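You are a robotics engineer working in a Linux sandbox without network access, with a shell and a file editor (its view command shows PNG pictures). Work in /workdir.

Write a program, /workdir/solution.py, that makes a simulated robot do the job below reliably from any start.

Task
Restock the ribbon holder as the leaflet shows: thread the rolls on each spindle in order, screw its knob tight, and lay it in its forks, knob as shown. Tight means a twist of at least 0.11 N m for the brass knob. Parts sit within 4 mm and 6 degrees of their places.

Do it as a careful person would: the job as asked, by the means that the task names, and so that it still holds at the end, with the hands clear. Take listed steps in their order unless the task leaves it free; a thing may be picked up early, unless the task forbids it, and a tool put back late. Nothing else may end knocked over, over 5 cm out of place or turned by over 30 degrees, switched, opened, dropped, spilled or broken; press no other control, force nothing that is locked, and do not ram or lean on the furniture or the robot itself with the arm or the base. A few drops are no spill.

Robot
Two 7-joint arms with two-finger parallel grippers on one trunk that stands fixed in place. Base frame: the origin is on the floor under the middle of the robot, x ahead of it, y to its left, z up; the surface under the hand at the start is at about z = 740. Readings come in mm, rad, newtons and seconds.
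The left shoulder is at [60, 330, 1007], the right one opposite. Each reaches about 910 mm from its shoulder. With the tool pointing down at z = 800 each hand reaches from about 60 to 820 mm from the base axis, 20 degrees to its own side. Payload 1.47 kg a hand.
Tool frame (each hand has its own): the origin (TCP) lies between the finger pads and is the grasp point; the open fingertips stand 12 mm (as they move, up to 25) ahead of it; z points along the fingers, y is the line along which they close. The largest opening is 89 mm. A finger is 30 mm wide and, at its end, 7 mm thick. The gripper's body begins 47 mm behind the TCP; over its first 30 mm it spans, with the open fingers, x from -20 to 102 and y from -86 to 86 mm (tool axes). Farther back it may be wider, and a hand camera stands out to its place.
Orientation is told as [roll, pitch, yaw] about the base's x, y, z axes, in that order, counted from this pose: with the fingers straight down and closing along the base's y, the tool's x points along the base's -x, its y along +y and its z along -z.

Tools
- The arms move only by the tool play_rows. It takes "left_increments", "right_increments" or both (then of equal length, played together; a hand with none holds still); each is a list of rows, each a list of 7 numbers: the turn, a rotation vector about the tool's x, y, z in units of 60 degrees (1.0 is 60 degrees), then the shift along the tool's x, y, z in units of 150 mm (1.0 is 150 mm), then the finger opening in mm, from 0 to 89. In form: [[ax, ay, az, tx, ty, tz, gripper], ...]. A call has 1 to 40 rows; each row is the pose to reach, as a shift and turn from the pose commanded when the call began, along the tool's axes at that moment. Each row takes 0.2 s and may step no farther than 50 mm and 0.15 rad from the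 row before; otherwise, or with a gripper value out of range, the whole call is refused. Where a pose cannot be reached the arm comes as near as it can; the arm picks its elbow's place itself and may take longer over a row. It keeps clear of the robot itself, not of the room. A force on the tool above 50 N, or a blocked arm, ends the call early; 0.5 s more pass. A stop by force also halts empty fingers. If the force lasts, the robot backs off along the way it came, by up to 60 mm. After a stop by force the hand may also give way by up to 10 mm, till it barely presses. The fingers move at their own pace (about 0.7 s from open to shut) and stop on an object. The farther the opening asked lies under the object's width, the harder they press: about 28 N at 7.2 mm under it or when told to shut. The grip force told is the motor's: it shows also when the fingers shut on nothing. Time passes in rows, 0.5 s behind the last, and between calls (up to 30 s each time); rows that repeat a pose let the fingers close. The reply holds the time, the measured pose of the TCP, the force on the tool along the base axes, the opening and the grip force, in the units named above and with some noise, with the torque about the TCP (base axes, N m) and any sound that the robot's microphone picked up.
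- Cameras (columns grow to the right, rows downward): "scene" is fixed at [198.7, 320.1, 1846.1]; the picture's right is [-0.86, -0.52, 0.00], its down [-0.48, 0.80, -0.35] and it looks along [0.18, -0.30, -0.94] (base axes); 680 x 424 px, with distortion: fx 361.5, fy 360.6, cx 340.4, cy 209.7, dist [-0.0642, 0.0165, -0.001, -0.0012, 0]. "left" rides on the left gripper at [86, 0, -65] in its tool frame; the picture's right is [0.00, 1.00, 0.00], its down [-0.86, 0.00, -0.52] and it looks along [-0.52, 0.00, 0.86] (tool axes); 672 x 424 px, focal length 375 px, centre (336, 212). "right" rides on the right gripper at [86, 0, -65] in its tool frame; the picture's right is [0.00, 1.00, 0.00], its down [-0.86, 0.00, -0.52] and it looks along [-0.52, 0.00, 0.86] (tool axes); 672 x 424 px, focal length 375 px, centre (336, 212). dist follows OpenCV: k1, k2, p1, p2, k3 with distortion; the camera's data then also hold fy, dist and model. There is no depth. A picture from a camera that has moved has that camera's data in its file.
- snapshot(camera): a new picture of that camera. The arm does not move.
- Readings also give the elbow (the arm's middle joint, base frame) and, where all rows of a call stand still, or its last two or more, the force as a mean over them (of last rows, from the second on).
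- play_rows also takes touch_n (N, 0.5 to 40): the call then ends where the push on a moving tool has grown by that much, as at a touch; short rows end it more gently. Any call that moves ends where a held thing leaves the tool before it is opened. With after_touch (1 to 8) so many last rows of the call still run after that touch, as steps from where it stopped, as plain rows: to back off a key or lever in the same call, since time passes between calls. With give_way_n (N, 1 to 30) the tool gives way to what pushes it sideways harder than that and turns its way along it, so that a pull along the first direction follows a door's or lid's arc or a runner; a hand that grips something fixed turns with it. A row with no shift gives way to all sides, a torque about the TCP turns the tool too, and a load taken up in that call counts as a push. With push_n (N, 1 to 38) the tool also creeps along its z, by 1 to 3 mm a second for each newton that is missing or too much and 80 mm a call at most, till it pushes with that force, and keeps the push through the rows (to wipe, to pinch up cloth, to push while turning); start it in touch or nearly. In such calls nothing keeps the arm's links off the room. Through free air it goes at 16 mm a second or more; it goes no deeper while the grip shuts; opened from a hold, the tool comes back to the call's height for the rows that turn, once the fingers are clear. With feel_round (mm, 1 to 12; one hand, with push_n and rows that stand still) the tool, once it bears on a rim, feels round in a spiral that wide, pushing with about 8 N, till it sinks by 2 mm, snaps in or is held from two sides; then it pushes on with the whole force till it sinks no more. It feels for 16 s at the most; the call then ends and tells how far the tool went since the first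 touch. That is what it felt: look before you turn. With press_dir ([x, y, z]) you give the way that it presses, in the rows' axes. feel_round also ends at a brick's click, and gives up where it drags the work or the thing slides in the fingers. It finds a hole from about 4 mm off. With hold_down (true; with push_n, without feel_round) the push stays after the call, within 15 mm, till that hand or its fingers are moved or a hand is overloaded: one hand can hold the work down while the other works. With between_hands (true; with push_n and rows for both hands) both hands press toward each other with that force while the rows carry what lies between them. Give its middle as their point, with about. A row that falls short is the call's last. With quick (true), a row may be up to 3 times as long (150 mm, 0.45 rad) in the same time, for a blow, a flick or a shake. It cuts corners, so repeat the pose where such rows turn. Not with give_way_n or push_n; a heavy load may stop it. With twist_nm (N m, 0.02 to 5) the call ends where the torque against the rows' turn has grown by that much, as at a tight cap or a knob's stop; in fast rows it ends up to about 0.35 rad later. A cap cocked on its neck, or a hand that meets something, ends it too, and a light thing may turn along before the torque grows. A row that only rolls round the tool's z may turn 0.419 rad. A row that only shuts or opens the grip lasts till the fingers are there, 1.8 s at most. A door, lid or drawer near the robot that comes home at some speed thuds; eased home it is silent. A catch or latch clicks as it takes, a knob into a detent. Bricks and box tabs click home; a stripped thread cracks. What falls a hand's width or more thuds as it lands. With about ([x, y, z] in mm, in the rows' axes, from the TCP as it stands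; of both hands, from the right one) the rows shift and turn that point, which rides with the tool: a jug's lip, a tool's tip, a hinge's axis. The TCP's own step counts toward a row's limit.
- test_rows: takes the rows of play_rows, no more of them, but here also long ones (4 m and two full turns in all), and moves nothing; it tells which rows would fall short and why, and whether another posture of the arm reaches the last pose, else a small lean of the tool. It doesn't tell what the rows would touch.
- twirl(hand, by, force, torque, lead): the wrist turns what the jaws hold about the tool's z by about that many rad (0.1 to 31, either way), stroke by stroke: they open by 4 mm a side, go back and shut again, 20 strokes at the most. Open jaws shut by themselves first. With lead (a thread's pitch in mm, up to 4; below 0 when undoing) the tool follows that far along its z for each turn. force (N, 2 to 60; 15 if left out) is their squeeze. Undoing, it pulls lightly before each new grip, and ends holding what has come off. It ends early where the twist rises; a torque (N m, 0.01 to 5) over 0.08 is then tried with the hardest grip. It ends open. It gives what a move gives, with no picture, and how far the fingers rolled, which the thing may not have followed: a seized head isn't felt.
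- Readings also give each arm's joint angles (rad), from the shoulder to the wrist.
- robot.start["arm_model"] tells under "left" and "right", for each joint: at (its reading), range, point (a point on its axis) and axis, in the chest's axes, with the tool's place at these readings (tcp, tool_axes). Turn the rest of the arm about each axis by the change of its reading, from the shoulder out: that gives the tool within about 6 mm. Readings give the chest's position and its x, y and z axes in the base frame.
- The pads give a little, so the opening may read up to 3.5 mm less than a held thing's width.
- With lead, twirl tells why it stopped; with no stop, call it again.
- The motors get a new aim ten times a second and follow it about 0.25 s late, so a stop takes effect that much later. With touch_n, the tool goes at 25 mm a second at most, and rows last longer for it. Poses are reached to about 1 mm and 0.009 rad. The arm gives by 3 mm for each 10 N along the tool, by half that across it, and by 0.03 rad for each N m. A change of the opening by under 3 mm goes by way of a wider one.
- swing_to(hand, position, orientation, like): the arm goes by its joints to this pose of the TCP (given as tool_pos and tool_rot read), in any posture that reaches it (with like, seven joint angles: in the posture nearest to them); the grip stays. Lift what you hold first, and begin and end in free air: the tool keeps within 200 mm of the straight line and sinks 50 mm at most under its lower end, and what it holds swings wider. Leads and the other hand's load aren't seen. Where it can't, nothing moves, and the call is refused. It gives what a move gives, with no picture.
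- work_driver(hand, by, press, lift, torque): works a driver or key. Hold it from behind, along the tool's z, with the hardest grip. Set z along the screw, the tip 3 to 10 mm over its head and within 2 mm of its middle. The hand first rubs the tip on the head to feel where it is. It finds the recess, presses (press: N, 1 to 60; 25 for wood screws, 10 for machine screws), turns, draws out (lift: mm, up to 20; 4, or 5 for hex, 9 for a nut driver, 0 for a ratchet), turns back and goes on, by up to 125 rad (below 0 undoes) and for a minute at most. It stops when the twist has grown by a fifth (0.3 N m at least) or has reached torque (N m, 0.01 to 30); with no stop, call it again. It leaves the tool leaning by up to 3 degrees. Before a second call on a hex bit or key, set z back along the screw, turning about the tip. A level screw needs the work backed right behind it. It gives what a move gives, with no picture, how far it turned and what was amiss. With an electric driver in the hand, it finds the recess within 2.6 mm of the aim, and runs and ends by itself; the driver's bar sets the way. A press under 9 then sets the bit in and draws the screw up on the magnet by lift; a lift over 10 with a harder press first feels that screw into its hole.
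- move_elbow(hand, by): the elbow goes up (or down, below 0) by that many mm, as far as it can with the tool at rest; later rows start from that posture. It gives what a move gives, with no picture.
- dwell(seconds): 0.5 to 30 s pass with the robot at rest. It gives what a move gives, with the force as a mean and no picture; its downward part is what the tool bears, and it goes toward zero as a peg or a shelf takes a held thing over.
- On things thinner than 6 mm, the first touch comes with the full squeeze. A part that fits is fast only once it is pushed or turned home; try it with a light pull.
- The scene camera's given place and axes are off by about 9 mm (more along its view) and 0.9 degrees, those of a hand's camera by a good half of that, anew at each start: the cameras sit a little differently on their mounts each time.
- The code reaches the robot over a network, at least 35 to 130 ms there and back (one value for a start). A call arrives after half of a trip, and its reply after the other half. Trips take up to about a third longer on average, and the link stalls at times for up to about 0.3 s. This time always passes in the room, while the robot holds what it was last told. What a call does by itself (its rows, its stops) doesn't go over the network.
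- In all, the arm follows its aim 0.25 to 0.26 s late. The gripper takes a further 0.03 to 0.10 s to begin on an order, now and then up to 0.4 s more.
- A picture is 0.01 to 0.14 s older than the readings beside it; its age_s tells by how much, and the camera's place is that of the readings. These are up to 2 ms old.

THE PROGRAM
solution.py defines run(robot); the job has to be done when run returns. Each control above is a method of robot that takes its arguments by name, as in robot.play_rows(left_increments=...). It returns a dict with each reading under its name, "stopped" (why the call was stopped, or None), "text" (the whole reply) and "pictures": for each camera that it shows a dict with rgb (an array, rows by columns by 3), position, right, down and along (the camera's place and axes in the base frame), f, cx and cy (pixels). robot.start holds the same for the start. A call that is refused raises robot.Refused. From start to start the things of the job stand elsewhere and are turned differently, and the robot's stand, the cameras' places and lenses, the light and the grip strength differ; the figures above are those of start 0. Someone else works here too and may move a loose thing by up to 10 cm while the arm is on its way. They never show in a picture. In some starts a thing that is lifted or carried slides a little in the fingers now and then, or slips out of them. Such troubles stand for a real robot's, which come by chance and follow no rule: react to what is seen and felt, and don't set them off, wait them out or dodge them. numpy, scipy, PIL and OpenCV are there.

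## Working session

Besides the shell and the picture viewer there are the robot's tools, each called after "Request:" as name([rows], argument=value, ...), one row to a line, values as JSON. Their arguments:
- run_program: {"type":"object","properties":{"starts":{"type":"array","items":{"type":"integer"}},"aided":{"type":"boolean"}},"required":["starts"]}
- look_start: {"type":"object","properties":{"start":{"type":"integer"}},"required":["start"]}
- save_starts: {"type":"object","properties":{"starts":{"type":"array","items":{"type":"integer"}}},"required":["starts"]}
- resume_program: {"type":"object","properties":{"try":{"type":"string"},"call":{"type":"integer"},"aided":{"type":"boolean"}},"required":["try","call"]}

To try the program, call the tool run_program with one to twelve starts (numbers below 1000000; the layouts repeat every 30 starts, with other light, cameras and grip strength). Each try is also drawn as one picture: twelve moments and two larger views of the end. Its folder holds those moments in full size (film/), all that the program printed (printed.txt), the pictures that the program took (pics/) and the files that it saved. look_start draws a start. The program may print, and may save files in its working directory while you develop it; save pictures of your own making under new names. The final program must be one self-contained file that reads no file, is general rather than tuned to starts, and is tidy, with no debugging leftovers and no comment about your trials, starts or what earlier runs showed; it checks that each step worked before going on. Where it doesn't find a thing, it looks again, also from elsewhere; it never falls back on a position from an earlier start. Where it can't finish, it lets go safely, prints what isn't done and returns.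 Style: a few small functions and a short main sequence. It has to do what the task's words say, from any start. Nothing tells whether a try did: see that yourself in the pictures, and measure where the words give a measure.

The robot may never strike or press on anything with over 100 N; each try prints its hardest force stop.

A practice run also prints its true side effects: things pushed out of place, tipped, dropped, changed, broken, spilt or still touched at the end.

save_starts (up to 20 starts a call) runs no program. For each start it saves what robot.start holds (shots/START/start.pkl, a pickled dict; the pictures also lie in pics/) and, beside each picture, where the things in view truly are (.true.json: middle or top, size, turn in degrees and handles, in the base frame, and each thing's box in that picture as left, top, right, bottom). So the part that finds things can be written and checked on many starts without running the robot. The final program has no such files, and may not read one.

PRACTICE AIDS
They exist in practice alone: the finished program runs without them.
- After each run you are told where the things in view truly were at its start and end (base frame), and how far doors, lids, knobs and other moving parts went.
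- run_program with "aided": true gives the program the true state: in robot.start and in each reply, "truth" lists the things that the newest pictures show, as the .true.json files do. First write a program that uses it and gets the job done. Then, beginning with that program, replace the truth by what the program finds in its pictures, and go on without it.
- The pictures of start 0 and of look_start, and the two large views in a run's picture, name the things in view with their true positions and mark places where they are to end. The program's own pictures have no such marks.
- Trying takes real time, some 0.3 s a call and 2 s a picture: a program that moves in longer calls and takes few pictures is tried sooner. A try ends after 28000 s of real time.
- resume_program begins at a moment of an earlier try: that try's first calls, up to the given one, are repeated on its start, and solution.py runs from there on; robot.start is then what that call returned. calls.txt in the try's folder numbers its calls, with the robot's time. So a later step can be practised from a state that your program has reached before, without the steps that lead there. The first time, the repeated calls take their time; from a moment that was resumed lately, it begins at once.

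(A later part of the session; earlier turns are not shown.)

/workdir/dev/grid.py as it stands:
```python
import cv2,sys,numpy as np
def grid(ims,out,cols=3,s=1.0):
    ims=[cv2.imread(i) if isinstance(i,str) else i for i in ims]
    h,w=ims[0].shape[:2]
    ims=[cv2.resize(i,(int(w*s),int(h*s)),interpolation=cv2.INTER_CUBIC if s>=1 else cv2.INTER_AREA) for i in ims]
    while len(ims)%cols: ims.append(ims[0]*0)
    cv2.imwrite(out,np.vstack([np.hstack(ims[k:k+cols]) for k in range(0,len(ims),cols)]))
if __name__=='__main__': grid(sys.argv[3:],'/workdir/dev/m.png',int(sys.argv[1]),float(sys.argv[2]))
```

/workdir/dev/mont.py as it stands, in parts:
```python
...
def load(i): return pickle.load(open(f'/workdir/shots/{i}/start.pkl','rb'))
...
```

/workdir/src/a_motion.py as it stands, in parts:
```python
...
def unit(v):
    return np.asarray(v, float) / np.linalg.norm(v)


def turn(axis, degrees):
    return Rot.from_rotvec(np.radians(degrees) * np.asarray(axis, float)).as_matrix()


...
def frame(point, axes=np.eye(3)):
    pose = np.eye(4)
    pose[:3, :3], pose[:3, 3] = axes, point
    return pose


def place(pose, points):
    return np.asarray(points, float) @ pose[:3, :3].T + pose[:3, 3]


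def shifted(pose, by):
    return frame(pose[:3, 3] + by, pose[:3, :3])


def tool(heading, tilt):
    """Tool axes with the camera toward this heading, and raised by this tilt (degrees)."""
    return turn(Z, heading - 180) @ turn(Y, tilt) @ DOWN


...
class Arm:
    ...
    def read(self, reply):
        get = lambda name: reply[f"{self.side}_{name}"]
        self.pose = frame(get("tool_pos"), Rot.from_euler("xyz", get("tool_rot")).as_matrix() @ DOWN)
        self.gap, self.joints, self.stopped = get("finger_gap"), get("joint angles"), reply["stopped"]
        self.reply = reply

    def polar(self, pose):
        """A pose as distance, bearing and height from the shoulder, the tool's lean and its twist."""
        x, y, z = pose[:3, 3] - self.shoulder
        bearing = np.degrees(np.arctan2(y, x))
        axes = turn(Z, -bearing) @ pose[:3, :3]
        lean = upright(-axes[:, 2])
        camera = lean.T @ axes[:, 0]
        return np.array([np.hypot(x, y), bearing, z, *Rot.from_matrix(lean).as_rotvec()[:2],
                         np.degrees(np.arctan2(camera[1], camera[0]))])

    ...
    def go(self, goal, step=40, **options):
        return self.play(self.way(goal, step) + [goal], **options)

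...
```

View /workdir/dev/m.png

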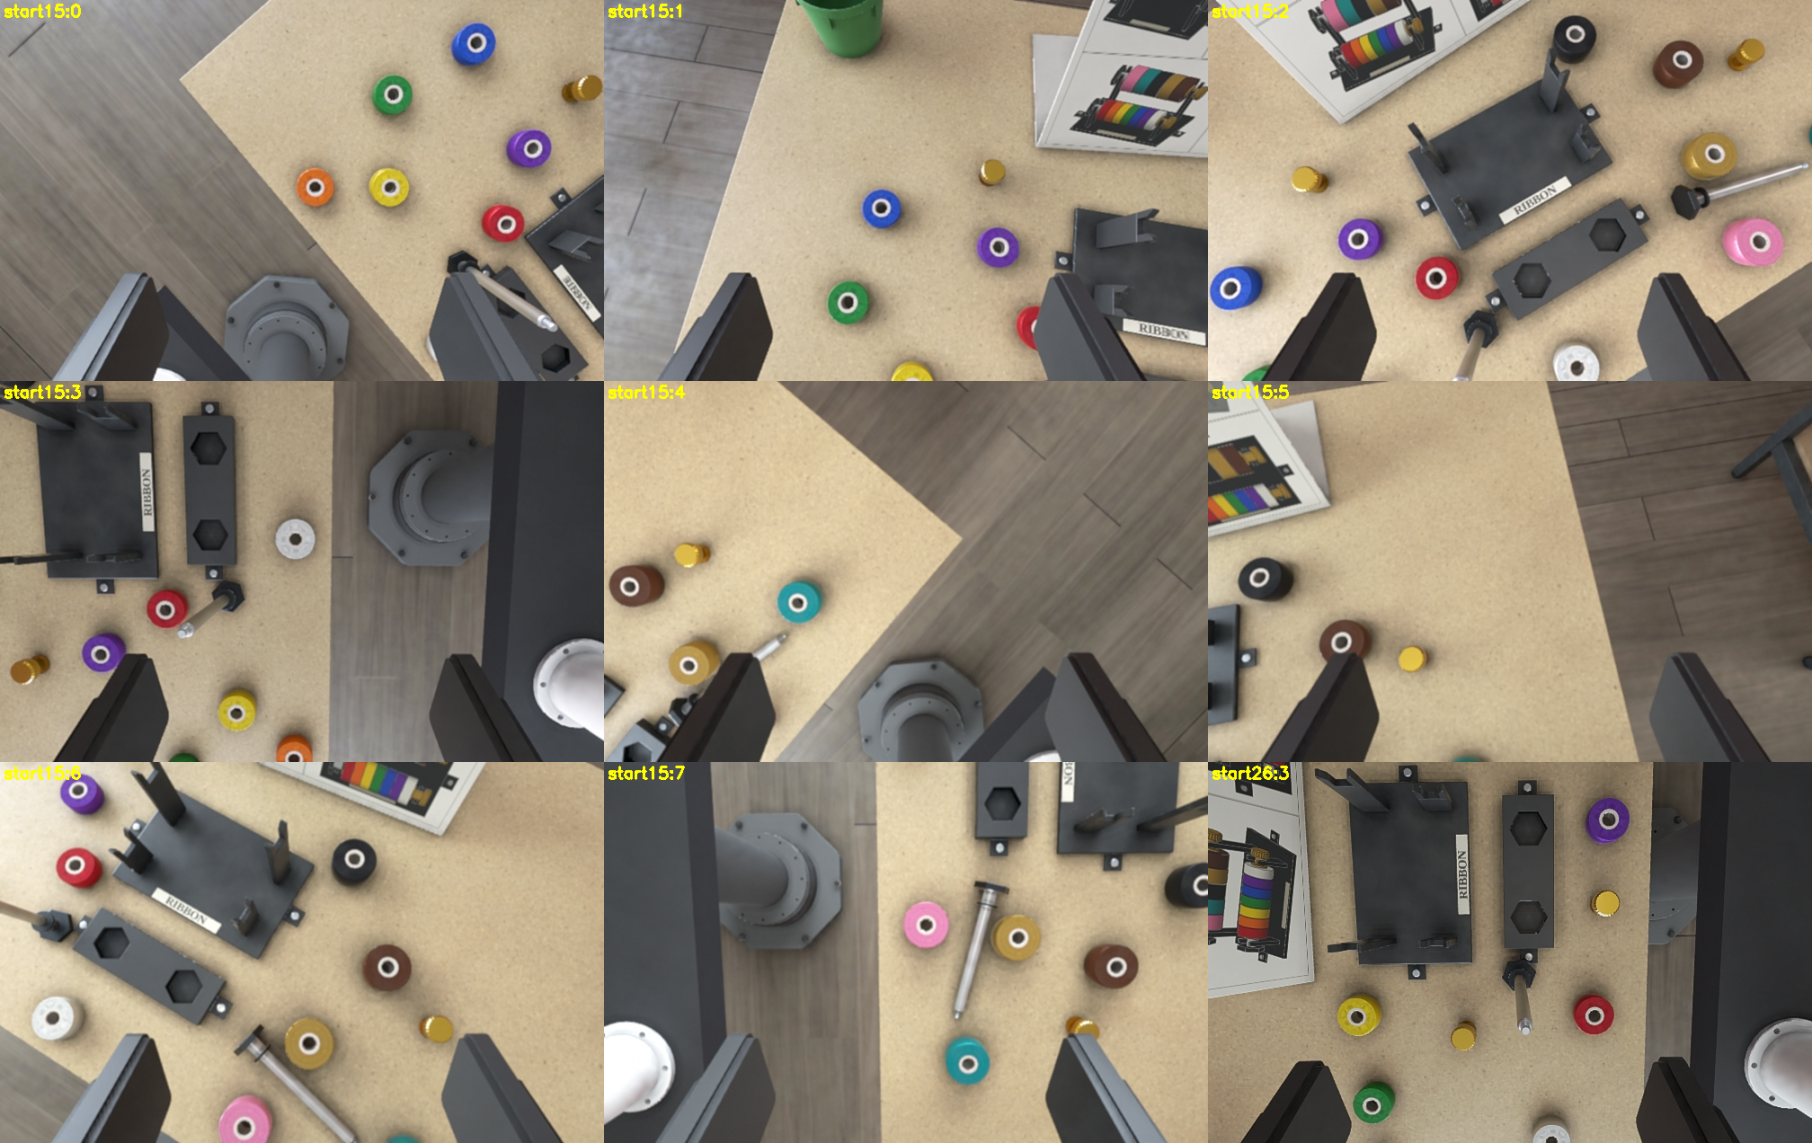

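```bash
cd /workdir && cat > src/b_vision.py <<'EOF'


def finger_reach(gap):
    """How far the fingertips stand ahead of the TCP at this opening."""
    return np.sqrt(55 ** 2 - (gap / 2 - 9) ** 2) - 30


def gripper_boxes(gap):
    """The hand as boxes (low corner, high corner) in the tool frame; the first four are the fingers."""
    tip, y = finger_reach(gap), gap / 2
    boxes = [[(-15, y, tip - 18), (15, y + 8, tip)], [(-15, y, -50), (15, y + 18, tip - 18)]]
    boxes += [[(a[0], -b[1], a[2]), (b[0], -a[1], b[2])] for a, b in boxes]
    return np.array(boxes + [[(-20, -y - 42, -95), (20, y + 42, -40 - 7)], [(-30, -56, -125), (30, 56, -85)],
                             [(-46, -56, -300), (46, 56, -125)], [(30, -15, -130), (90, 15, -88)],
                             [(76, -15, -100), (112, 15, -60)]], float)


def corners(boxes):
    picks = np.array(np.meshgrid([0, 1], [0, 1], [0, 1])).reshape(3, 8).T
    return np.where(picks, boxes[:, None, 1], boxes[:, None, 0])


def twist(pose, six):
    """A pose shifted and turned a little, along its own axes."""
    return pose @ frame(six[:3], Rot.from_rotvec(six[3:]).as_matrix())


class View:
    """A hand camera's picture; what the fingers hide is NaN."""

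    def __init__(self, picture, arm):
        axes = np.array([picture["right"], picture["down"], picture["along"]]).T
        self.told, self.arm = frame(picture["position"], Rot.from_matrix(axes).as_matrix()), arm
        self.f, self.centre = picture["f"], np.array([picture["cx"], picture["cy"]]) - 0.5
        self.image = picture["rgb"].astype(np.float32)
        hidden = np.zeros(self.image.shape[:2], np.uint8)
        for box in corners(gripper_boxes(arm.gap)[:4]):
            cv2.fillConvexPoly(hidden, cv2.convexHull(self.project(place(arm.pose, box)).astype(np.int32)), 1)
        self.image[hidden > 0] = np.nan

    @property
    def pose(self):
        return twist(self.told, self.arm.mount)

    def project(self, points, pose=None):
        pose = self.pose if pose is None else pose
        local = (points - pose[:3, 3]) @ pose[:3, :3]
        return local[..., :2] / np.maximum(local[..., 2:], 1) * self.f + self.centre

    def sample(self, points, image=None):
        """The picture (or a map of its size) at a two-dimensional array of points."""
        pixels = np.clip(self.project(points), -9, 9999).astype(np.float32)
        return cv2.remap(self.image if image is None else image, pixels[..., 0], pixels[..., 1],
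                         cv2.INTER_LINEAR, borderValue=(np.nan,) * 3)


def circle(radius, z, count=48):
    angles = np.linspace(0, 2 * np.pi, count, endpoint=False)
    return np.c_[radius * np.cos(angles), radius * np.sin(angles), np.full(count, z)]


def round_edge(radius, z, inward=False, facing=0):
    """Rows of point, normal toward the darker side, and which way that must face to be seen."""
    return np.c_[circle(radius, z), circle(-1 if inward else 1, 0), np.full(48, facing)]


def find_edges(view, pose, outline, feature, reach):
    """Where the feature falls along each normal: the points, the planes through their rays, and a weight."""
    points, normals = place(pose, outline[:, :3]), outline[:, 3:6] @ pose[:3, :3].T
    eye = view.pose[:3, 3]
    pixel = np.linalg.norm(eye - pose[:3, 3]) / view.f
    steps = np.arange(-reach - pixel, reach + pixel * 1.01, pixel / 4)
    profile = feature(view.sample(points[:, None] + steps[:, None] * normals[:, None]))
    fall = np.nan_to_num(cv2.GaussianBlur(profile[:, :-6] - profile[:, 6:], (5, 1), 0))
    fall[np.isnan(profile).any(1)] = 0
    best = np.clip(fall.argmax(1), 1, fall.shape[1] - 2)
    a, b, c = (fall[np.arange(len(best)), best + k] for k in (-1, 0, 1))
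    offset = steps[best + 3] + pixel / 8 * np.clip((a - c) / np.minimum(a - 2 * b + c, -1e-6), -1, 1)
    found = points + offset[:, None] * normals
    planes = np.cross(found - eye, np.cross(pose[:3, 2], normals))
    planes /= np.linalg.norm(planes, axis=1, keepdims=True)
    seen = (np.sum(normals * (eye - points), 1) * outline[:, 6] >= 0) & ~np.isnan(profile).any(1)
    return outline[seen, :3], found[seen], planes[seen], np.clip(b[seen], 0, 1) / pixel, np.full(seen.sum(), pixel)


def trace(views, pose, outline, feature, slack, reaches=(4, 2, 1)):
    """Fits an outline to the pictures' edges, within the slack of each of the pose's six freedoms.
    Returns the pose and the share of the outline in view that lies on an edge."""
    six, slack, share = np.zeros(6), np.array(slack, float), 0
    for reach in reaches:
        parts = [find_edges(view, twist(pose, six), outline, feature, reach) for view in views]
        local, found, planes, weight, pixel = (np.concatenate(column) for column in zip(*parts))
        if len(local) < 12:
            return pose, 0
        planes_local = planes @ pose[:3, :3]
        slopes = np.c_[planes_local, np.cross(local, planes_local)] * slack
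        for scale in np.geomspace(reach, 0.4 * np.median(pixel), 6):
            miss = np.sum(planes * (found - place(twist(pose, six), local)), 1)
            w = 10 * weight ** 2 / (1 + (miss / scale) ** 2) ** 2
            so_far = six / np.maximum(slack, 1e-9)
            six += slack * np.linalg.solve(slopes.T * w @ slopes + np.eye(6), slopes.T * w @ miss - so_far)
        share = np.mean((abs(miss) < 0.7 * pixel + 0.2) & (weight * pixel > 0.08)) * min(1, 2 * len(miss) / len(outline))
    return twist(pose, six), share


def lightness(colours):
    return np.log(colours.min(-1) + 40)


def top_view(middle, half, z, step=2.0):
    xs, ys = (np.arange(-h, h + 1, step) + m for m, h in zip(middle, half))
    return np.stack(np.meshgrid(xs, ys, [z], indexing="ij"), -1)[:, :, 0]


def band_mean(image, inner, outer, step=2.0):
    """The mean over a ring round each point of a top view."""
    span = np.arange(-(outer // step), outer // step + 1) * step
    distance = np.hypot(span, span[:, None])
    kernel = ((distance >= inner) & (distance <= outer)).astype(np.float32)
    known = cv2.filter2D(np.isfinite(image).astype(np.float32), -1, kernel)
    return np.where(known > 0.6 * kernel.sum(), cv2.filter2D(np.nan_to_num(image), -1, kernel) / (known + 1e-6), np.nan)


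def peaks(score, grid, floor, apart=30, most=30):
    score, found = np.nan_to_num(score, nan=-9), []
    while len(found) < most and score.max() > floor:
        point = grid[np.unravel_index(score.argmax(), score.shape)]
        found.append(point)
        score[np.linalg.norm(grid - point, axis=-1) < apart] = -9
    return found


BORE, CORE = round_edge(7.5, 0, inward=True), round_edge(12.5, 0)
FLAT = (9, 9, 0, 0, 0, 0)


def find_cores(view, grid):
    """The middles of the rolls' white cores that this picture shows at the top view's height."""
    light = lightness(view.sample(grid))
    ring = band_mean(light, 8.5, 11.5)
    spread = np.sqrt(np.maximum(band_mean(light ** 2, 8.5, 11.5) - ring ** 2, 0))
    cores = []
    for point in peaks(ring - spread - band_mean(light, 0, 5), grid, 0.25):
        pose, share = trace([view], frame(point), np.r_[BORE, CORE], lightness, (9, 9, 9, 0, 0, 0), (2, 1.5, 1))
        cores.append((pose[:3, 3], share, point))
    return cores
EOF
cat > dev/lib.py <<'EOF'
import pickle,sys,glob,types,json,os,numpy as np,cv2
sys.path.insert(0,'/workdir/dev')
def source(): return ''.join(open(f).read() for f in sorted(glob.glob('/workdir/src/*.py')))
exec(source(),globals())
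from grid import grid as montage
def truth_of(start):
    seen={}
    for c in ('scene','left','right'):
        for t in json.load(open(f'/workdir/shots/{start%30}/pics/000_{c}.true.json'))['things']: seen[(t['name'],tuple(t['centre']))]=t
    return list(seen.values())
def views_of(run):
    S=pickle.load(open(f'/workdir/runs/{run}/shots.pkl','rb')); arms={s:types.SimpleNamespace(side=s,mount=np.zeros(6)) for s in('left','right')}; V=[]
    for s in S:
        a=arms[s['cam']]; a.pose=s['pose']; a.gap=s['gap']; V.append(View(s['pic'],a)); V[-1].truth=s.get('truth')
    return V,arms
RUNS=sorted(os.path.basename(f) for f in glob.glob('/workdir/runs/015_*'))
EOF
cat > dev/v1.py <<'EOF'
from lib import *
import time
rows=[];t=time.time()
for run in RUNS:
    V,arms=views_of(run); T=[t for t in truth_of(int(run.split('start')[1])) if 'roll' in t['name']]; P=np.array([t['centre'] for t in T])
    g=top_view((600,100),(350,680),764)
    for v in V:
        for p,share,pt in find_cores(v,g):
            d=np.linalg.norm(P[:,:2]-pt[:2],axis=1); rows.append((d.min(),share,p[2]-T[d.argmin()]['foot_top_z'][1]))
    print(run,len(T),end='; ')
rows=np.array(rows); good=rows[:,0]<22
print(time.time()-t,good.sum(),(~good).sum())
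print(np.histogram(rows[good,1],np.arange(0,1.11,.1))[0],np.histogram(rows[~good,1],np.arange(0,1.11,.1))[0]); print(np.percentile(rows[good,0],[50,90,100]),np.percentile(rows[good,2],[0,10,50,90,100]))
V,arms=views_of('015_start15')
montage([np.nan_to_num(v.image[:,:,::-1],nan=255).astype(np.uint8) for v in (V[0],V[7])],'/workdir/dev/m.png',2)
EOF
cd dev && python3 v1.py
```

```text
015_start11 12; 015_start13 12; 015_start15 12; 015_start2 12; 015_start24 12; 015_start26 12; 015_start29 12; 015_start30 12; 015_start31 12; 015_start33 12; 015_start35 12; 015_start4 12; 16.650829792022705 412 183
[  0   0   0   1   4  30   2   7  16  52 300] [ 0 22 46 58 36 19  2  0  0  0  0]
[ 5.38516481 10.63014581 20.1246118 ] [-15.53621492  -4.69485368   4.22748507  13.60137742  24.97830614]
```

View /workdir/dev/m.png

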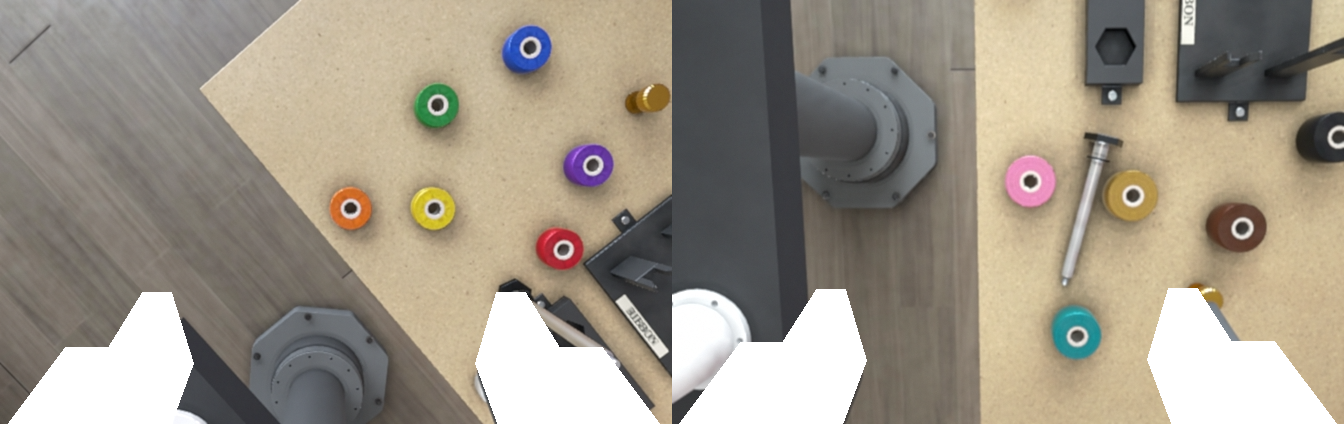

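```bash
cd /workdir && python3 - <<'EOF'
s=open('src/b_vision.py').read()
s=s.replace("self.image[hidden > 0] = np.nan","self.image[cv2.dilate(hidden, np.ones((19, 19))) > 0] = np.nan")
i=s.index("BORE, CORE =")
s=s[:i]+'''CORE_EDGES = np.r_[round_edge(7.5, 0, inward=True), round_edge(12.5, 0)]
WHITE_EDGES = np.r_[round_edge(7.5, 0, inward=True), round_edge(26, 0, facing=-1)]
FLAT = (9, 9, 0, 0, 0, 0)


def find_cores(view, grid):
    """The middles of the rolls' tops in one picture, as points at the top view's height."""
    light = lightness(view.sample(grid))
    ring = band_mean(light, 8.5, 11.5)
    spread = np.sqrt(np.maximum(band_mean(light ** 2, 8.5, 11.5) - ring ** 2, 0))
    cores = []
    for point in peaks(ring - spread - band_mean(light, 0, 5), grid, 0.25):
        for outline in CORE_EDGES, WHITE_EDGES:
            pose, share = trace([view], frame(point), outline, lightness, (9, 9, 9, 0, 0, 0), (2, 1.5, 1))
            if share > 0.75:
                cores.append(view.hit(pose[:3, 3], point[2]))
                break
    return cores


def calibrate(views, arms, grid):
    """Finds how the cameras sit on their mounts from the rolls that several pictures show; returns those tops."""
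    groups = []
    for view in views:
        for point in find_cores(view, grid):
            group = next((g for g in groups if np.linalg.norm(g[0][1] - point) < 30), None)
            group.append((view, point)) if group else groups.append([(view, point)])
    groups = [[(v, p, v.project(p)) for v, p in group] for group in groups if len(group) > 1]
    start = np.array([group[0][1] for group in groups])

    def misses(x):
        for arm, six in zip(arms, x[:12].reshape(2, 6)):
            arm.mount = six * MOUNT_SPREAD
        poses = {view: view.pose for view in views}
        tops = start + x[12:].reshape(-1, 3)
        seen = [v.project(top, poses[v]) - pixel for top, group in zip(tops, groups) for v, _, pixel in group]
        return np.r_[np.ravel(seen), 0.1 * x[:12], 0.02 * x[14::3]]

    fit = least_squares(misses, np.zeros(12 + start.size))
    fit = least_squares(misses, fit.x, loss="cauchy", f_scale=0.2)
    calibrate.miss = np.median(abs(misses(fit.x)))
    return start + fit.x[12:].reshape(-1, 3)


MOUNT_SPREAD = np.array([4, 4, 4, 0.01, 0.01, 0.01])
'''
s=s.replace('''    def sample(self, points, image=None):''','''    def hit(self, point, z):
        """Where the ray through a point meets this height."""
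        eye = self.pose[:3, 3]
        return eye + (point - eye) * (z - eye[2]) / (point[2] - eye[2])

    def sample(self, points, image=None):''')
open('src/b_vision.py','w').write(s)
EOF
cat > dev/v2.py <<'EOF'
from lib import *
import time
out={}
for run in RUNS:
    t0=time.time();V,arms=views_of(run); T=[t for t in truth_of(int(run.split('start')[1])) if 'roll' in t['name']]; P=np.array([[*t['centre'][:2],759.6 if 'narrow' in t['name'] else 767.8] for t in T])
    tops=calibrate(V,list(arms.values()),top_view((600,100),(350,680),764))
    D=np.linalg.norm(tops[:,None,:2]-P[:,:2],axis=-1); E=(tops-P[D.argmin(1)])
    print(run,len(T),len(tops),'miss %.2f'%calibrate.miss,'mean',E.mean(0).round(2),'sd',E.std(0).round(2),'max',abs(E).max(0).round(1),'%.1fs'%(time.time()-t0))
    out[run]=({s:a.mount for s,a in arms.items()},tops)
pickle.dump(out,open('cal.pkl','wb'))
EOF
cd dev && python3 v2.py
```

```text
015_start11 12 11 miss 0.06 mean [ 0.34 -0.8   1.02] sd [0.27 0.5  0.82] max [0.8 1.6 2.9] 3.2s
015_start13 12 12 miss 0.05 mean [-1.1  -0.63  1.31] sd [0.38 0.53 0.5 ] max [1.7 1.5 2.2] 3.3s
015_start15 12 12 miss 0.05 mean [1.05 0.5  1.34] sd [0.48 0.37 1.06] max [1.5 1.  3.2] 3.5s
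015_start2 12 10 miss 0.04 mean [-0.25 -0.31  2.96] sd [0.64 0.58 0.95] max [1.2 1.4 4.6] 2.7s
015_start24 12 9 miss 0.05 mean [ 0.05  0.71 -1.56] sd [0.42 0.77 0.6 ] max [0.8 2.3 2.6] 1.8s
015_start26 12 9 miss 0.03 mean [-0.22 -0.43  1.92] sd [0.29 0.53 0.46] max [0.6 1.3 2.9] 2.6s
015_start29 12 9 miss 0.04 mean [-0.18  0.14 -0.05] sd [0.61 0.37 1.37] max [1.1 0.9 2.6] 2.2s
015_start30 12 11 miss 0.03 mean [ 0.15 -0.02  0.49] sd [0.62 0.42 0.96] max [1.1 0.7 2.6] 2.9s
015_start31 12 12 miss 0.03 mean [-0.4  -0.6   1.15] sd [0.51 0.59 0.61] max [1.1 1.4 2.4] 2.8s
015_start33 12 12 miss 0.04 mean [ 0.07 -0.75  1.05] sd [0.21 0.44 0.44] max [0.5 1.6 1.9] 2.9s
015_start35 12 12 miss 0.04 mean [ 1.13  0.69 -0.9 ] sd [0.31 0.42 0.55] max [1.6 1.4 1.7] 2.3s
015_start4 12 12 miss 0.05 mean [-0.49  1.11 -0.97] sd [0.41 0.49 0.66] max [1.1 2.  1.9] 3.8s
```

```bash
cd /workdir && python3 - <<'EOF'
s=open('src/a_motion.py').read()
s=s.replace('''    def polar(self, pose):''','''    def stretch(self, pose):
        """The distance from shoulder to wrist that a pose needs."""
        wrist = (place(pose, [0, 0, -247]) - self.shoulder) @ pose[:3, :3]
        return np.hypot(np.hypot(wrist[0], wrist[1]) - 76, wrist[2])

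    def polar(self, pose):''')
open('src/a_motion.py','w').write(s)
EOF
cat > src/c_bench.py <<'EOF'


def box_edges(middle, half, low, high, spacing=6):
    """The outline of an upright box: upper edges where the side faces away, lower edges where it is seen."""
    rows = []
    for k in 0, 1:
        along = np.arange(3 - half[1 - k], half[1 - k] - 2, spacing)
        for sign in -1, 1:
            normal = np.eye(3)[k] * sign
            line = np.r_[middle, 0] + normal * half[k] + along[:, None] * np.eye(3)[1 - k]
            rows += [[*(p + z * Z), *normal, facing] for p in line for z, facing in ((high, -1), (low, 1))]
    return np.array(rows)


def darkness(colours):
    return -np.log(colours.max(-1) + 60)


def spot_bench(view):
    """The rough frame of the socket block, from the dark pattern that it makes with the holder."""
    grid = top_view((600, 50), (400, 500), 750, 4)
    dark = darkness(view.sample(grid))
    dark = np.nan_to_num(dark - np.nanmedian(dark))
    best = (0, None)
    for yaw in range(-30, 31, 5):
        x, y, _ = np.moveaxis(top_view((0, 0), (280, 200), 0, 4) @ turn(Z, yaw), -1, 0)
        out = np.minimum(np.maximum(abs(x) - 32, abs(y) - 94), np.maximum(abs(x - 150) - 75, abs(y) - 115))
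        kernel = (out < 0) / np.sum(out < 0) - (abs(out - 14) < 10) / np.sum(abs(out - 14) < 10)
        score = cv2.filter2D(dark, -1, kernel, borderType=cv2.BORDER_CONSTANT)
        if score.max() > best[0]:
            best = score.max(), frame(grid[np.unravel_index(score.argmax(), score.shape)] - 10 * Z, turn(Z, yaw))
    return best


CAMERA, ALONG = np.array([86, 0, -65.0]), unit([-0.52, 0, 0.86])


def viewpoint(arm, target, distance, heading):
    """A pose whose camera looks down at the target, leaning only as far as the arm's reach needs."""
    side = unit(np.cross(target - arm.shoulder, Z))
    for lean in range(0, 60, 4):
        axes = turn(side, lean) @ tool(heading, 31)
        pose = frame(target - axes @ (CAMERA + distance * ALONG), axes)
        back = -axes @ ALONG
        pose = shifted(pose, back * max(0, 985 - pose[2, 3]) / back[2])
        if arm.stretch(pose) < 600:
            break
    return pose
EOF
cat > dev/t11.py <<'EOF'
import pickle,time
def run(robot):
    arms={s:Arm(robot,s) for s in('left','right')}; shots=[]; t0=time.time(); log=open('log.txt','w')
    def park(a):
        m=np.sign(a.shoulder[1]); a.go(frame([230,m*640,1100],tool(m*50,0)))
    def look(a,*args):
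        T=viewpoint(a,*args); a.go(T); r=robot.snapshot(camera=a.side); shots.append(dict(cam=a.side,pic=r['pictures'][a.side],truth=r.get('truth'),pose=a.pose,gap=a.gap))
        print(a.side,a.reply['t'],T[:3,3].round(),(a.pose[:3,3]-T[:3,3]).round(1),np.round(a.joints,2),a.stopped,file=log,flush=True); a.mount=np.zeros(6)
        return View(r['pictures'][a.side],a)
    park(arms['right'])
    sc,B=spot_bench(look(arms['left'],np.array([600,100,750]),560,0)); print(round(sc,2),B[:2,3],B[1,0].round(2))
    for s,a in arms.items():
        m=np.sign(a.shoulder[1])
        for x,y,d,h in [(60,290,500,60),(20,170,320,85),(80,110,330,0),(20,170,320,-85),(60,230,500,-70)]:
            look(a,place(B,[x,m*y,20]),d,m*h)
        park(a)
    pickle.dump(shots,open('shots.pkl','wb'))
EOF
cat src/*.py dev/t11.py > solution.py
```

```text
(no output)
```

Request:
run_program(starts=[4,11,15,24,26,36,37,38,39], aided=true)

```text
start 4: the program ran to its end; ended at 58 s after 25 calls; force stops 0; side effects: none; picture: runs/016_start4/film.png
truly, at the start (base frame, mm): silver spindle middle [694.0, 263.0, 831.0], turned 86.0 degrees; narrow ribbon roll middle [875.0, 429.0, 750.0], turned 165.0 degrees; narrow ribbon roll middle [594.0, 323.0, 750.0], turned -140.0 degrees; narrow ribbon roll middle [763.0, 286.0, 750.0], turned -2.0 degrees; narrow ribbon roll middle [572.0, 484.0, 750.0], turned 43.0 degrees; narrow ribbon roll middle [782.0, 400.0, 750.0], turned 42.0 degrees; narrow ribbon roll middle [519.0, 91.0, 750.0], turned 180.0 degrees; narrow ribbon roll middle [681.0, 353.0, 750.0], turned 63.0 degrees; silver spindle middle [582.0, -251.0, 831.0], turned 20.0 degrees; wide ribbon roll middle [668.0, -354.0, 754.0], turned 142.0 degrees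; wide ribbon roll middle [754.0, -226.0, 754.0], turned 96.0 degrees; wide ribbon roll middle [701.0, -145.0, 754.0], turned -8.0 degrees; wide ribbon roll middle [618.0, -125.0, 754.0], turned -11.0 degrees; wide ribbon roll middle [514.0, -67.0, 754.0], turned 109.0 degrees; brass knob middle [669.0, 202.0, 756.0], turned -157.0 degrees; brass knob middle [668.0, 91.0, 756.0], turned 66.0 degrees
truly, at the end (base frame, mm): silver spindle middle [694.0, 263.0, 831.0], turned 86.0 degrees; narrow ribbon roll middle [875.0, 429.0, 750.0], turned 165.0 degrees; narrow ribbon roll middle [594.0, 323.0, 750.0], turned -140.0 degrees; narrow ribbon roll middle [763.0, 286.0, 750.0], turned -2.0 degrees; narrow ribbon roll middle [572.0, 484.0, 750.0], turned 43.0 degrees; narrow ribbon roll middle [782.0, 400.0, 750.0], turned 42.0 degrees; narrow ribbon roll middle [519.0, 91.0, 750.0], turned 180.0 degrees; narrow ribbon roll middle [681.0, 353.0, 750.0], turned 63.0 degrees; silver spindle middle [582.0, -251.0, 831.0], turned 20.0 degrees; wide ribbon roll middle [668.0, -354.0, 754.0], turned 142.0 degrees; wide ribbon roll middle [754.0, -226.0, 754.0], turned 96.0 degrees; wide ribbon roll middle [701.0, -145.0, 754.0], turned -8.0 degrees; wide ribbon roll middle [618.0, -125.0, 754.0], turned -11.0 degrees; wide ribbon roll middle [514.0, -67.0, 754.0], turned 109.0 degrees; brass knob middle [669.0, 202.0, 756.0], turned -157.0 degrees; brass knob middle [668.0, 91.0, 756.0], turned 66.0 degrees
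0.46 [616.  62.] 0.0

start 11: the program ran to its end; ended at 59 s after 25 calls; force stops 0; side effects: none; picture: runs/016_start11/film.png
truly, at the start (base frame, mm): silver spindle middle [663.0, -147.0, 831.0], turned 62.0 degrees; narrow ribbon roll middle [600.0, 326.0, 750.0], turned 11.0 degrees; narrow ribbon roll middle [497.0, 244.0, 750.0], turned -54.0 degrees; narrow ribbon roll middle [483.0, 453.0, 750.0], turned -167.0 degrees; narrow ribbon roll middle [594.0, 233.0, 750.0], turned 105.0 degrees; narrow ribbon roll middle [805.0, 204.0, 750.0], turned -88.0 degrees; narrow ribbon roll middle [418.0, 81.0, 750.0], turned -26.0 degrees; narrow ribbon roll middle [686.0, 239.0, 750.0], turned -2.0 degrees; silver spindle middle [520.0, -35.0, 835.0], turned -90.0 degrees; wide ribbon roll middle [568.0, -278.0, 754.0], turned -89.0 degrees; wide ribbon roll middle [450.0, -141.0, 754.0], turned -94.0 degrees; wide ribbon roll middle [516.0, -368.0, 754.0], turned -22.0 degrees; wide ribbon roll middle [423.0, -47.0, 754.0], turned 22.0 degrees; wide ribbon roll middle [575.0, -156.0, 754.0], turned -83.0 degrees; brass knob middle [580.0, -53.0, 756.0], turned -66.0 degrees; brass knob middle [384.0, -136.0, 756.0], turned -100.0 degrees
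truly, at the end (base frame, mm): silver spindle middle [663.0, -147.0, 831.0], turned 62.0 degrees; narrow ribbon roll middle [600.0, 326.0, 750.0], turned 11.0 degrees; narrow ribbon roll middle [497.0, 244.0, 750.0], turned -54.0 degrees; narrow ribbon roll middle [483.0, 453.0, 750.0], turned -167.0 degrees; narrow ribbon roll middle [594.0, 233.0, 750.0], turned 105.0 degrees; narrow ribbon roll middle [805.0, 204.0, 750.0], turned -88.0 degrees; narrow ribbon roll middle [418.0, 81.0, 750.0], turned -26.0 degrees; narrow ribbon roll middle [686.0, 239.0, 750.0], turned -2.0 degrees; silver spindle middle [520.0, -35.0, 835.0], turned -90.0 degrees; wide ribbon roll middle [568.0, -278.0, 754.0], turned -89.0 degrees; wide ribbon roll middle [450.0, -141.0, 754.0], turned -94.0 degrees; wide ribbon roll middle [516.0, -368.0, 754.0], turned -22.0 degrees; wide ribbon roll middle [423.0, -47.0, 754.0], turned 22.0 degrees; wide ribbon roll middle [575.0, -156.0, 754.0], turned -83.0 degrees; brass knob middle [580.0, -53.0, 756.0], turned -66.0 degrees; brass knob middle [384.0, -136.0, 756.0], turned -100.0 degrees
0.55 [516.  30.] 0.0

start 15: the program ran to its end; ended at 60 s after 25 calls; force stops 0; side effects: none; picture: runs/016_start15/film.png
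truly, at the start (base frame, mm): silver spindle middle [551.0, 209.0, 831.0], turned -164.0 degrees; narrow ribbon roll middle [631.0, 225.0, 750.0], turned -105.0 degrees; narrow ribbon roll middle [460.0, 435.0, 750.0], turned -99.0 degrees; narrow ribbon roll middle [539.0, 369.0, 750.0], turned 82.0 degrees; narrow ribbon roll middle [620.0, 465.0, 750.0], turned 165.0 degrees; narrow ribbon roll middle [746.0, 446.0, 750.0], turned 148.0 degrees; narrow ribbon roll middle [721.0, 286.0, 750.0], turned 38.0 degrees; narrow ribbon roll middle [458.0, 130.0, 750.0], turned -178.0 degrees; silver spindle middle [536.0, -174.0, 753.0], turned 164.0 degrees; wide ribbon roll middle [473.0, -136.0, 754.0], turned 101.0 degrees; wide ribbon roll middle [528.0, -319.0, 754.0], turned 178.0 degrees; wide ribbon roll middle [818.0, -89.0, 754.0], turned -147.0 degrees; wide ribbon roll middle [590.0, -153.0, 754.0], turned 93.0 degrees; wide ribbon roll middle [716.0, -191.0, 754.0], turned 117.0 degrees; brass knob middle [819.0, 307.0, 756.0], turned -60.0 degrees; brass knob middle [681.0, -277.0, 756.0], turned -108.0 degrees
truly, at the end (base frame, mm): silver spindle middle [551.0, 209.0, 831.0], turned -164.0 degrees; narrow ribbon roll middle [631.0, 225.0, 750.0], turned -105.0 degrees; narrow ribbon roll middle [460.0, 435.0, 750.0], turned -99.0 degrees; narrow ribbon roll middle [539.0, 369.0, 750.0], turned 82.0 degrees; narrow ribbon roll middle [620.0, 465.0, 750.0], turned 165.0 degrees; narrow ribbon roll middle [746.0, 446.0, 750.0], turned 148.0 degrees; narrow ribbon roll middle [721.0, 286.0, 750.0], turned 38.0 degrees; narrow ribbon roll middle [458.0, 130.0, 750.0], turned -178.0 degrees; silver spindle middle [536.0, -174.0, 753.0], turned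 164.0 degrees; wide ribbon roll middle [473.0, -136.0, 754.0], turned 101.0 degrees; wide ribbon roll middle [528.0, -319.0, 754.0], turned 178.0 degrees; wide ribbon roll middle [818.0, -89.0, 754.0], turned -147.0 degrees; wide ribbon roll middle [590.0, -153.0, 754.0], turned 93.0 degrees; wide ribbon roll middle [716.0, -191.0, 754.0], turned 117.0 degrees; brass knob middle [819.0, 307.0, 756.0], turned -60.0 degrees; brass knob middle [681.0, -277.0, 756.0], turned -108.0 degrees
0.48 [564.  70.] 0.0

start 24: the program ran to its end; ended at 59 s after 25 calls; force stops 0; side effects: none; picture: runs/016_start24/film.png
truly, at the start (base frame, mm): silver spindle middle [708.0, 456.0, 831.0], turned -91.0 degrees; narrow ribbon roll middle [795.0, 565.0, 750.0], turned 129.0 degrees; narrow ribbon roll middle [421.0, 483.0, 750.0], turned 121.0 degrees; narrow ribbon roll middle [522.0, 518.0, 750.0], turned 89.0 degrees; narrow ribbon roll middle [413.0, 362.0, 750.0], turned 167.0 degrees; narrow ribbon roll middle [494.0, 396.0, 750.0], turned 164.0 degrees; narrow ribbon roll middle [590.0, 321.0, 750.0], turned 171.0 degrees; narrow ribbon roll middle [600.0, 557.0, 750.0], turned 64.0 degrees; silver spindle middle [782.0, -7.0, 831.0], turned -121.0 degrees; wide ribbon roll middle [406.0, 128.0, 754.0], turned -64.0 degrees; wide ribbon roll middle [819.0, -113.0, 754.0], turned -168.0 degrees; wide ribbon roll middle [411.0, -14.0, 754.0], turned 3.0 degrees; wide ribbon roll middle [511.0, -14.0, 754.0], turned -123.0 degrees; wide ribbon roll middle [610.0, -68.0, 754.0], turned 117.0 degrees; brass knob middle [746.0, 384.0, 756.0], turned 98.0 degrees; brass knob middle [502.0, -114.0, 756.0], turned -177.0 degrees
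truly, at the end (base frame, mm): silver spindle middle [708.0, 456.0, 831.0], turned -91.0 degrees; narrow ribbon roll middle [795.0, 565.0, 750.0], turned 129.0 degrees; narrow ribbon roll middle [421.0, 483.0, 750.0], turned 121.0 degrees; narrow ribbon roll middle [522.0, 518.0, 750.0], turned 89.0 degrees; narrow ribbon roll middle [413.0, 362.0, 750.0], turned 167.0 degrees; narrow ribbon roll middle [494.0, 396.0, 750.0], turned 164.0 degrees; narrow ribbon roll middle [590.0, 321.0, 750.0], turned 171.0 degrees; narrow ribbon roll middle [600.0, 557.0, 750.0], turned 64.0 degrees; silver spindle middle [782.0, -7.0, 831.0], turned -121.0 degrees; wide ribbon roll middle [406.0, 128.0, 754.0], turned -64.0 degrees; wide ribbon roll middle [819.0, -113.0, 754.0], turned -168.0 degrees; wide ribbon roll middle [411.0, -14.0, 754.0], turned 3.0 degrees; wide ribbon roll middle [511.0, -14.0, 754.0], turned -123.0 degrees; wide ribbon roll middle [610.0, -68.0, 754.0], turned 117.0 degrees; brass knob middle [746.0, 384.0, 756.0], turned 98.0 degrees; brass knob middle [502.0, -114.0, 756.0], turned -177.0 degrees
0.5 [520. 158.] 0.0

start 26: the program ran to its end; ended at 59 s after 25 calls; force stops 0; side effects: none; picture: runs/016_start26/film.png
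truly, at the start (base frame, mm): silver spindle middle [433.0, 208.0, 833.0], turned 40.0 degrees; narrow ribbon roll middle [335.0, 255.0, 750.0], turned 23.0 degrees; narrow ribbon roll middle [385.0, 539.0, 750.0], turned 141.0 degrees; narrow ribbon roll middle [646.0, 251.0, 750.0], turned 122.0 degrees; narrow ribbon roll middle [633.0, 374.0, 750.0], turned -123.0 degrees; narrow ribbon roll middle [629.0, 478.0, 750.0], turned -22.0 degrees; narrow ribbon roll middle [321.0, 7.0, 750.0], turned 76.0 degrees; narrow ribbon roll middle [392.0, 430.0, 750.0], turned -7.0 degrees; silver spindle middle [539.0, -111.0, 831.0], turned 178.0 degrees; wide ribbon roll middle [323.0, -209.0, 754.0], turned -166.0 degrees; wide ribbon roll middle [444.0, -151.0, 754.0], turned 169.0 degrees; wide ribbon roll middle [574.0, -286.0, 754.0], turned -117.0 degrees; wide ribbon roll middle [296.0, -106.0, 754.0], turned -12.0 degrees; wide ribbon roll middle [382.0, -376.0, 754.0], turned 54.0 degrees; brass knob middle [507.0, 278.0, 756.0], turned -32.0 degrees; brass knob middle [325.0, 109.0, 756.0], turned -118.0 degrees
truly, at the end (base frame, mm): silver spindle middle [433.0, 208.0, 833.0], turned 40.0 degrees; narrow ribbon roll middle [335.0, 255.0, 750.0], turned 23.0 degrees; narrow ribbon roll middle [385.0, 539.0, 750.0], turned 141.0 degrees; narrow ribbon roll middle [646.0, 251.0, 750.0], turned 122.0 degrees; narrow ribbon roll middle [633.0, 374.0, 750.0], turned -123.0 degrees; narrow ribbon roll middle [629.0, 478.0, 750.0], turned -22.0 degrees; narrow ribbon roll middle [321.0, 7.0, 750.0], turned 76.0 degrees; narrow ribbon roll middle [392.0, 430.0, 750.0], turned -7.0 degrees; silver spindle middle [539.0, -111.0, 831.0], turned 178.0 degrees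; wide ribbon roll middle [323.0, -209.0, 754.0], turned -166.0 degrees; wide ribbon roll middle [444.0, -151.0, 754.0], turned 169.0 degrees; wide ribbon roll middle [574.0, -286.0, 754.0], turned -117.0 degrees; wide ribbon roll middle [296.0, -106.0, 754.0], turned -12.0 degrees; wide ribbon roll middle [382.0, -376.0, 754.0], turned 54.0 degrees; brass knob middle [507.0, 278.0, 756.0], turned -32.0 degrees; brass knob middle [325.0, 109.0, 756.0], turned -118.0 degrees
0.48 [412.  74.] 0.0

start 36: the program ran to its end; ended at 59 s after 25 calls; force stops 0; side effects: none; picture: runs/016_start36/film.png
truly, at the start (base frame, mm): silver spindle middle [671.0, 153.0, 831.0], turned 5.0 degrees; narrow ribbon roll middle [434.0, 354.0, 750.0], turned -143.0 degrees; narrow ribbon roll middle [420.0, 504.0, 750.0], turned 72.0 degrees; narrow ribbon roll middle [523.0, 258.0, 750.0], turned -83.0 degrees; narrow ribbon roll middle [511.0, 523.0, 750.0], turned 20.0 degrees; narrow ribbon roll middle [619.0, 274.0, 750.0], turned -94.0 degrees; narrow ribbon roll middle [304.0, 343.0, 750.0], turned -157.0 degrees; narrow ribbon roll middle [524.0, 372.0, 750.0], turned 60.0 degrees; silver spindle middle [363.0, 4.0, 831.0], turned -35.0 degrees; wide ribbon roll middle [374.0, -263.0, 754.0], turned -127.0 degrees; wide ribbon roll middle [338.0, -101.0, 754.0], turned 60.0 degrees; wide ribbon roll middle [499.0, -242.0, 754.0], turned 22.0 degrees; wide ribbon roll middle [427.0, -124.0, 754.0], turned -94.0 degrees; wide ribbon roll middle [528.0, -147.0, 754.0], turned 85.0 degrees; brass knob middle [343.0, 73.0, 756.0], turned 60.0 degrees; brass knob middle [340.0, -184.0, 756.0], turned -7.0 degrees
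truly, at the end (base frame, mm): silver spindle middle [671.0, 153.0, 831.0], turned 5.0 degrees; narrow ribbon roll middle [434.0, 354.0, 750.0], turned -143.0 degrees; narrow ribbon roll middle [420.0, 504.0, 750.0], turned 72.0 degrees; narrow ribbon roll middle [523.0, 258.0, 750.0], turned -83.0 degrees; narrow ribbon roll middle [511.0, 523.0, 750.0], turned 20.0 degrees; narrow ribbon roll middle [619.0, 274.0, 750.0], turned -94.0 degrees; narrow ribbon roll middle [304.0, 343.0, 750.0], turned -157.0 degrees; narrow ribbon roll middle [524.0, 372.0, 750.0], turned 60.0 degrees; silver spindle middle [363.0, 4.0, 831.0], turned -35.0 degrees; wide ribbon roll middle [374.0, -263.0, 754.0], turned -127.0 degrees; wide ribbon roll middle [338.0, -101.0, 754.0], turned 60.0 degrees; wide ribbon roll middle [499.0, -242.0, 754.0], turned 22.0 degrees; wide ribbon roll middle [427.0, -124.0, 754.0], turned -94.0 degrees; wide ribbon roll middle [528.0, -147.0, 754.0], turned 85.0 degrees; brass knob middle [343.0, 73.0, 756.0], turned 60.0 degrees; brass knob middle [340.0, -184.0, 756.0], turned -7.0 degrees
0.47 [424.  78.] 0.0

start 37: the program ran to its end; ended at 58 s after 25 calls; force stops 0; side effects: none; picture: runs/016_start37/film.png
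truly, at the start (base frame, mm): silver spindle middle [443.0, 359.0, 831.0], turned -22.0 degrees; narrow ribbon roll middle [639.0, 476.0, 750.0], turned -6.0 degrees; narrow ribbon roll middle [606.0, 365.0, 750.0], turned -176.0 degrees; narrow ribbon roll middle [724.0, 223.0, 750.0], turned 38.0 degrees; narrow ribbon roll middle [618.0, 207.0, 750.0], turned -19.0 degrees; narrow ribbon roll middle [855.0, 256.0, 750.0], turned -140.0 degrees; narrow ribbon roll middle [475.0, 200.0, 750.0], turned -97.0 degrees; narrow ribbon roll middle [713.0, 353.0, 750.0], turned -6.0 degrees; silver spindle middle [566.0, 281.0, 831.0], turned 108.0 degrees; wide ribbon roll middle [666.0, -379.0, 754.0], turned -117.0 degrees; wide ribbon roll middle [515.0, -191.0, 754.0], turned 46.0 degrees; wide ribbon roll middle [700.0, -276.0, 754.0], turned 112.0 degrees; wide ribbon roll middle [505.0, -318.0, 754.0], turned -149.0 degrees; wide ribbon roll middle [630.0, -135.0, 754.0], turned 2.0 degrees; brass knob middle [481.0, 424.0, 756.0], turned -110.0 degrees; brass knob middle [441.0, -61.0, 756.0], turned 21.0 degrees
truly, at the end (base frame, mm): silver spindle middle [443.0, 359.0, 831.0], turned -22.0 degrees; narrow ribbon roll middle [639.0, 476.0, 750.0], turned -6.0 degrees; narrow ribbon roll middle [606.0, 365.0, 750.0], turned -176.0 degrees; narrow ribbon roll middle [724.0, 223.0, 750.0], turned 38.0 degrees; narrow ribbon roll middle [618.0, 207.0, 750.0], turned -19.0 degrees; narrow ribbon roll middle [855.0, 256.0, 750.0], turned -140.0 degrees; narrow ribbon roll middle [475.0, 200.0, 750.0], turned -97.0 degrees; narrow ribbon roll middle [713.0, 353.0, 750.0], turned -6.0 degrees; silver spindle middle [566.0, 281.0, 831.0], turned 108.0 degrees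; wide ribbon roll middle [666.0, -379.0, 754.0], turned -117.0 degrees; wide ribbon roll middle [515.0, -191.0, 754.0], turned 46.0 degrees; wide ribbon roll middle [700.0, -276.0, 754.0], turned 112.0 degrees; wide ribbon roll middle [505.0, -318.0, 754.0], turned -149.0 degrees; wide ribbon roll middle [630.0, -135.0, 754.0], turned 2.0 degrees; brass knob middle [481.0, 424.0, 756.0], turned -110.0 degrees; brass knob middle [441.0, -61.0, 756.0], turned 21.0 degrees
0.52 [568.  18.] 0.0

start 38: the program ran to its end; ended at 60 s after 25 calls; force stops 0; side effects: none; picture: runs/016_start38/film.png
truly, at the start (base frame, mm): silver spindle middle [410.0, -220.0, 831.0], turned -143.0 degrees; narrow ribbon roll middle [440.0, 351.0, 750.0], turned 31.0 degrees; narrow ribbon roll middle [643.0, 273.0, 750.0], turned 5.0 degrees; narrow ribbon roll middle [582.0, 478.0, 750.0], turned -17.0 degrees; narrow ribbon roll middle [613.0, 130.0, 750.0], turned -97.0 degrees; narrow ribbon roll middle [699.0, 182.0, 750.0], turned -150.0 degrees; narrow ribbon roll middle [529.0, 303.0, 750.0], turned 73.0 degrees; narrow ribbon roll middle [496.0, 210.0, 750.0], turned 91.0 degrees; silver spindle middle [434.0, -423.0, 831.0], turned 146.0 degrees; wide ribbon roll middle [660.0, -280.0, 754.0], turned -5.0 degrees; wide ribbon roll middle [422.0, 70.0, 754.0], turned 143.0 degrees; wide ribbon roll middle [756.0, -185.0, 754.0], turned -60.0 degrees; wide ribbon roll middle [488.0, -324.0, 754.0], turned -77.0 degrees; wide ribbon roll middle [494.0, -206.0, 754.0], turned -164.0 degrees; brass knob middle [575.0, -47.0, 756.0], turned 157.0 degrees; brass knob middle [440.0, -45.0, 756.0], turned -42.0 degrees
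truly, at the end (base frame, mm): silver spindle middle [410.0, -220.0, 831.0], turned -143.0 degrees; narrow ribbon roll middle [440.0, 351.0, 750.0], turned 31.0 degrees; narrow ribbon roll middle [643.0, 273.0, 750.0], turned 5.0 degrees; narrow ribbon roll middle [582.0, 478.0, 750.0], turned -17.0 degrees; narrow ribbon roll middle [613.0, 130.0, 750.0], turned -97.0 degrees; narrow ribbon roll middle [699.0, 182.0, 750.0], turned -150.0 degrees; narrow ribbon roll middle [529.0, 303.0, 750.0], turned 73.0 degrees; narrow ribbon roll middle [496.0, 210.0, 750.0], turned 91.0 degrees; silver spindle middle [434.0, -423.0, 831.0], turned 146.0 degrees; wide ribbon roll middle [660.0, -280.0, 754.0], turned -5.0 degrees; wide ribbon roll middle [422.0, 70.0, 754.0], turned 143.0 degrees; wide ribbon roll middle [756.0, -185.0, 754.0], turned -60.0 degrees; wide ribbon roll middle [488.0, -324.0, 754.0], turned -77.0 degrees; wide ribbon roll middle [494.0, -206.0, 754.0], turned -164.0 degrees; brass knob middle [575.0, -47.0, 756.0], turned 157.0 degrees; brass knob middle [440.0, -45.0, 756.0], turned -42.0 degrees
0.42 [520. -34.] 0.0

start 39: the program ran to its end; ended at 60 s after 25 calls; force stops 0; side effects: none; picture: runs/016_start39/film.png
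truly, at the start (base frame, mm): silver spindle middle [459.0, 247.0, 831.0], turned -172.0 degrees; narrow ribbon roll middle [624.0, 558.0, 750.0], turned 152.0 degrees; narrow ribbon roll middle [441.0, 503.0, 750.0], turned -164.0 degrees; narrow ribbon roll middle [435.0, 101.0, 750.0], turned -131.0 degrees; narrow ribbon roll middle [572.0, 277.0, 750.0], turned -122.0 degrees; narrow ribbon roll middle [475.0, 325.0, 750.0], turned -117.0 degrees; narrow ribbon roll middle [472.0, 418.0, 750.0], turned -172.0 degrees; narrow ribbon roll middle [616.0, 382.0, 750.0], turned 42.0 degrees; silver spindle middle [621.0, -278.0, 831.0], turned -130.0 degrees; wide ribbon roll middle [733.0, -211.0, 754.0], turned 63.0 degrees; wide ribbon roll middle [555.0, -41.0, 754.0], turned 53.0 degrees; wide ribbon roll middle [812.0, -78.0, 754.0], turned -7.0 degrees; wide ribbon roll middle [505.0, -151.0, 754.0], turned -22.0 degrees; wide ribbon roll middle [698.0, -83.0, 754.0], turned -104.0 degrees; brass knob middle [413.0, 585.0, 756.0], turned 64.0 degrees; brass knob middle [465.0, -74.0, 756.0], turned -120.0 degrees
truly, at the end (base frame, mm): silver spindle middle [459.0, 247.0, 831.0], turned -172.0 degrees; narrow ribbon roll middle [624.0, 558.0, 750.0], turned 152.0 degrees; narrow ribbon roll middle [441.0, 503.0, 750.0], turned -164.0 degrees; narrow ribbon roll middle [435.0, 101.0, 750.0], turned -131.0 degrees; narrow ribbon roll middle [572.0, 277.0, 750.0], turned -122.0 degrees; narrow ribbon roll middle [475.0, 325.0, 750.0], turned -117.0 degrees; narrow ribbon roll middle [472.0, 418.0, 750.0], turned -172.0 degrees; narrow ribbon roll middle [616.0, 382.0, 750.0], turned 42.0 degrees; silver spindle middle [621.0, -278.0, 831.0], turned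 -130.0 degrees; wide ribbon roll middle [733.0, -211.0, 754.0], turned 63.0 degrees; wide ribbon roll middle [555.0, -41.0, 754.0], turned 53.0 degrees; wide ribbon roll middle [812.0, -78.0, 754.0], turned -7.0 degrees; wide ribbon roll middle [505.0, -151.0, 754.0], turned -22.0 degrees; wide ribbon roll middle [698.0, -83.0, 754.0], turned -104.0 degrees; brass knob middle [413.0, 585.0, 756.0], turned 64.0 degrees; brass knob middle [465.0, -74.0, 756.0], turned -120.0 degrees
0.52 [528. 118.] 0.0
```

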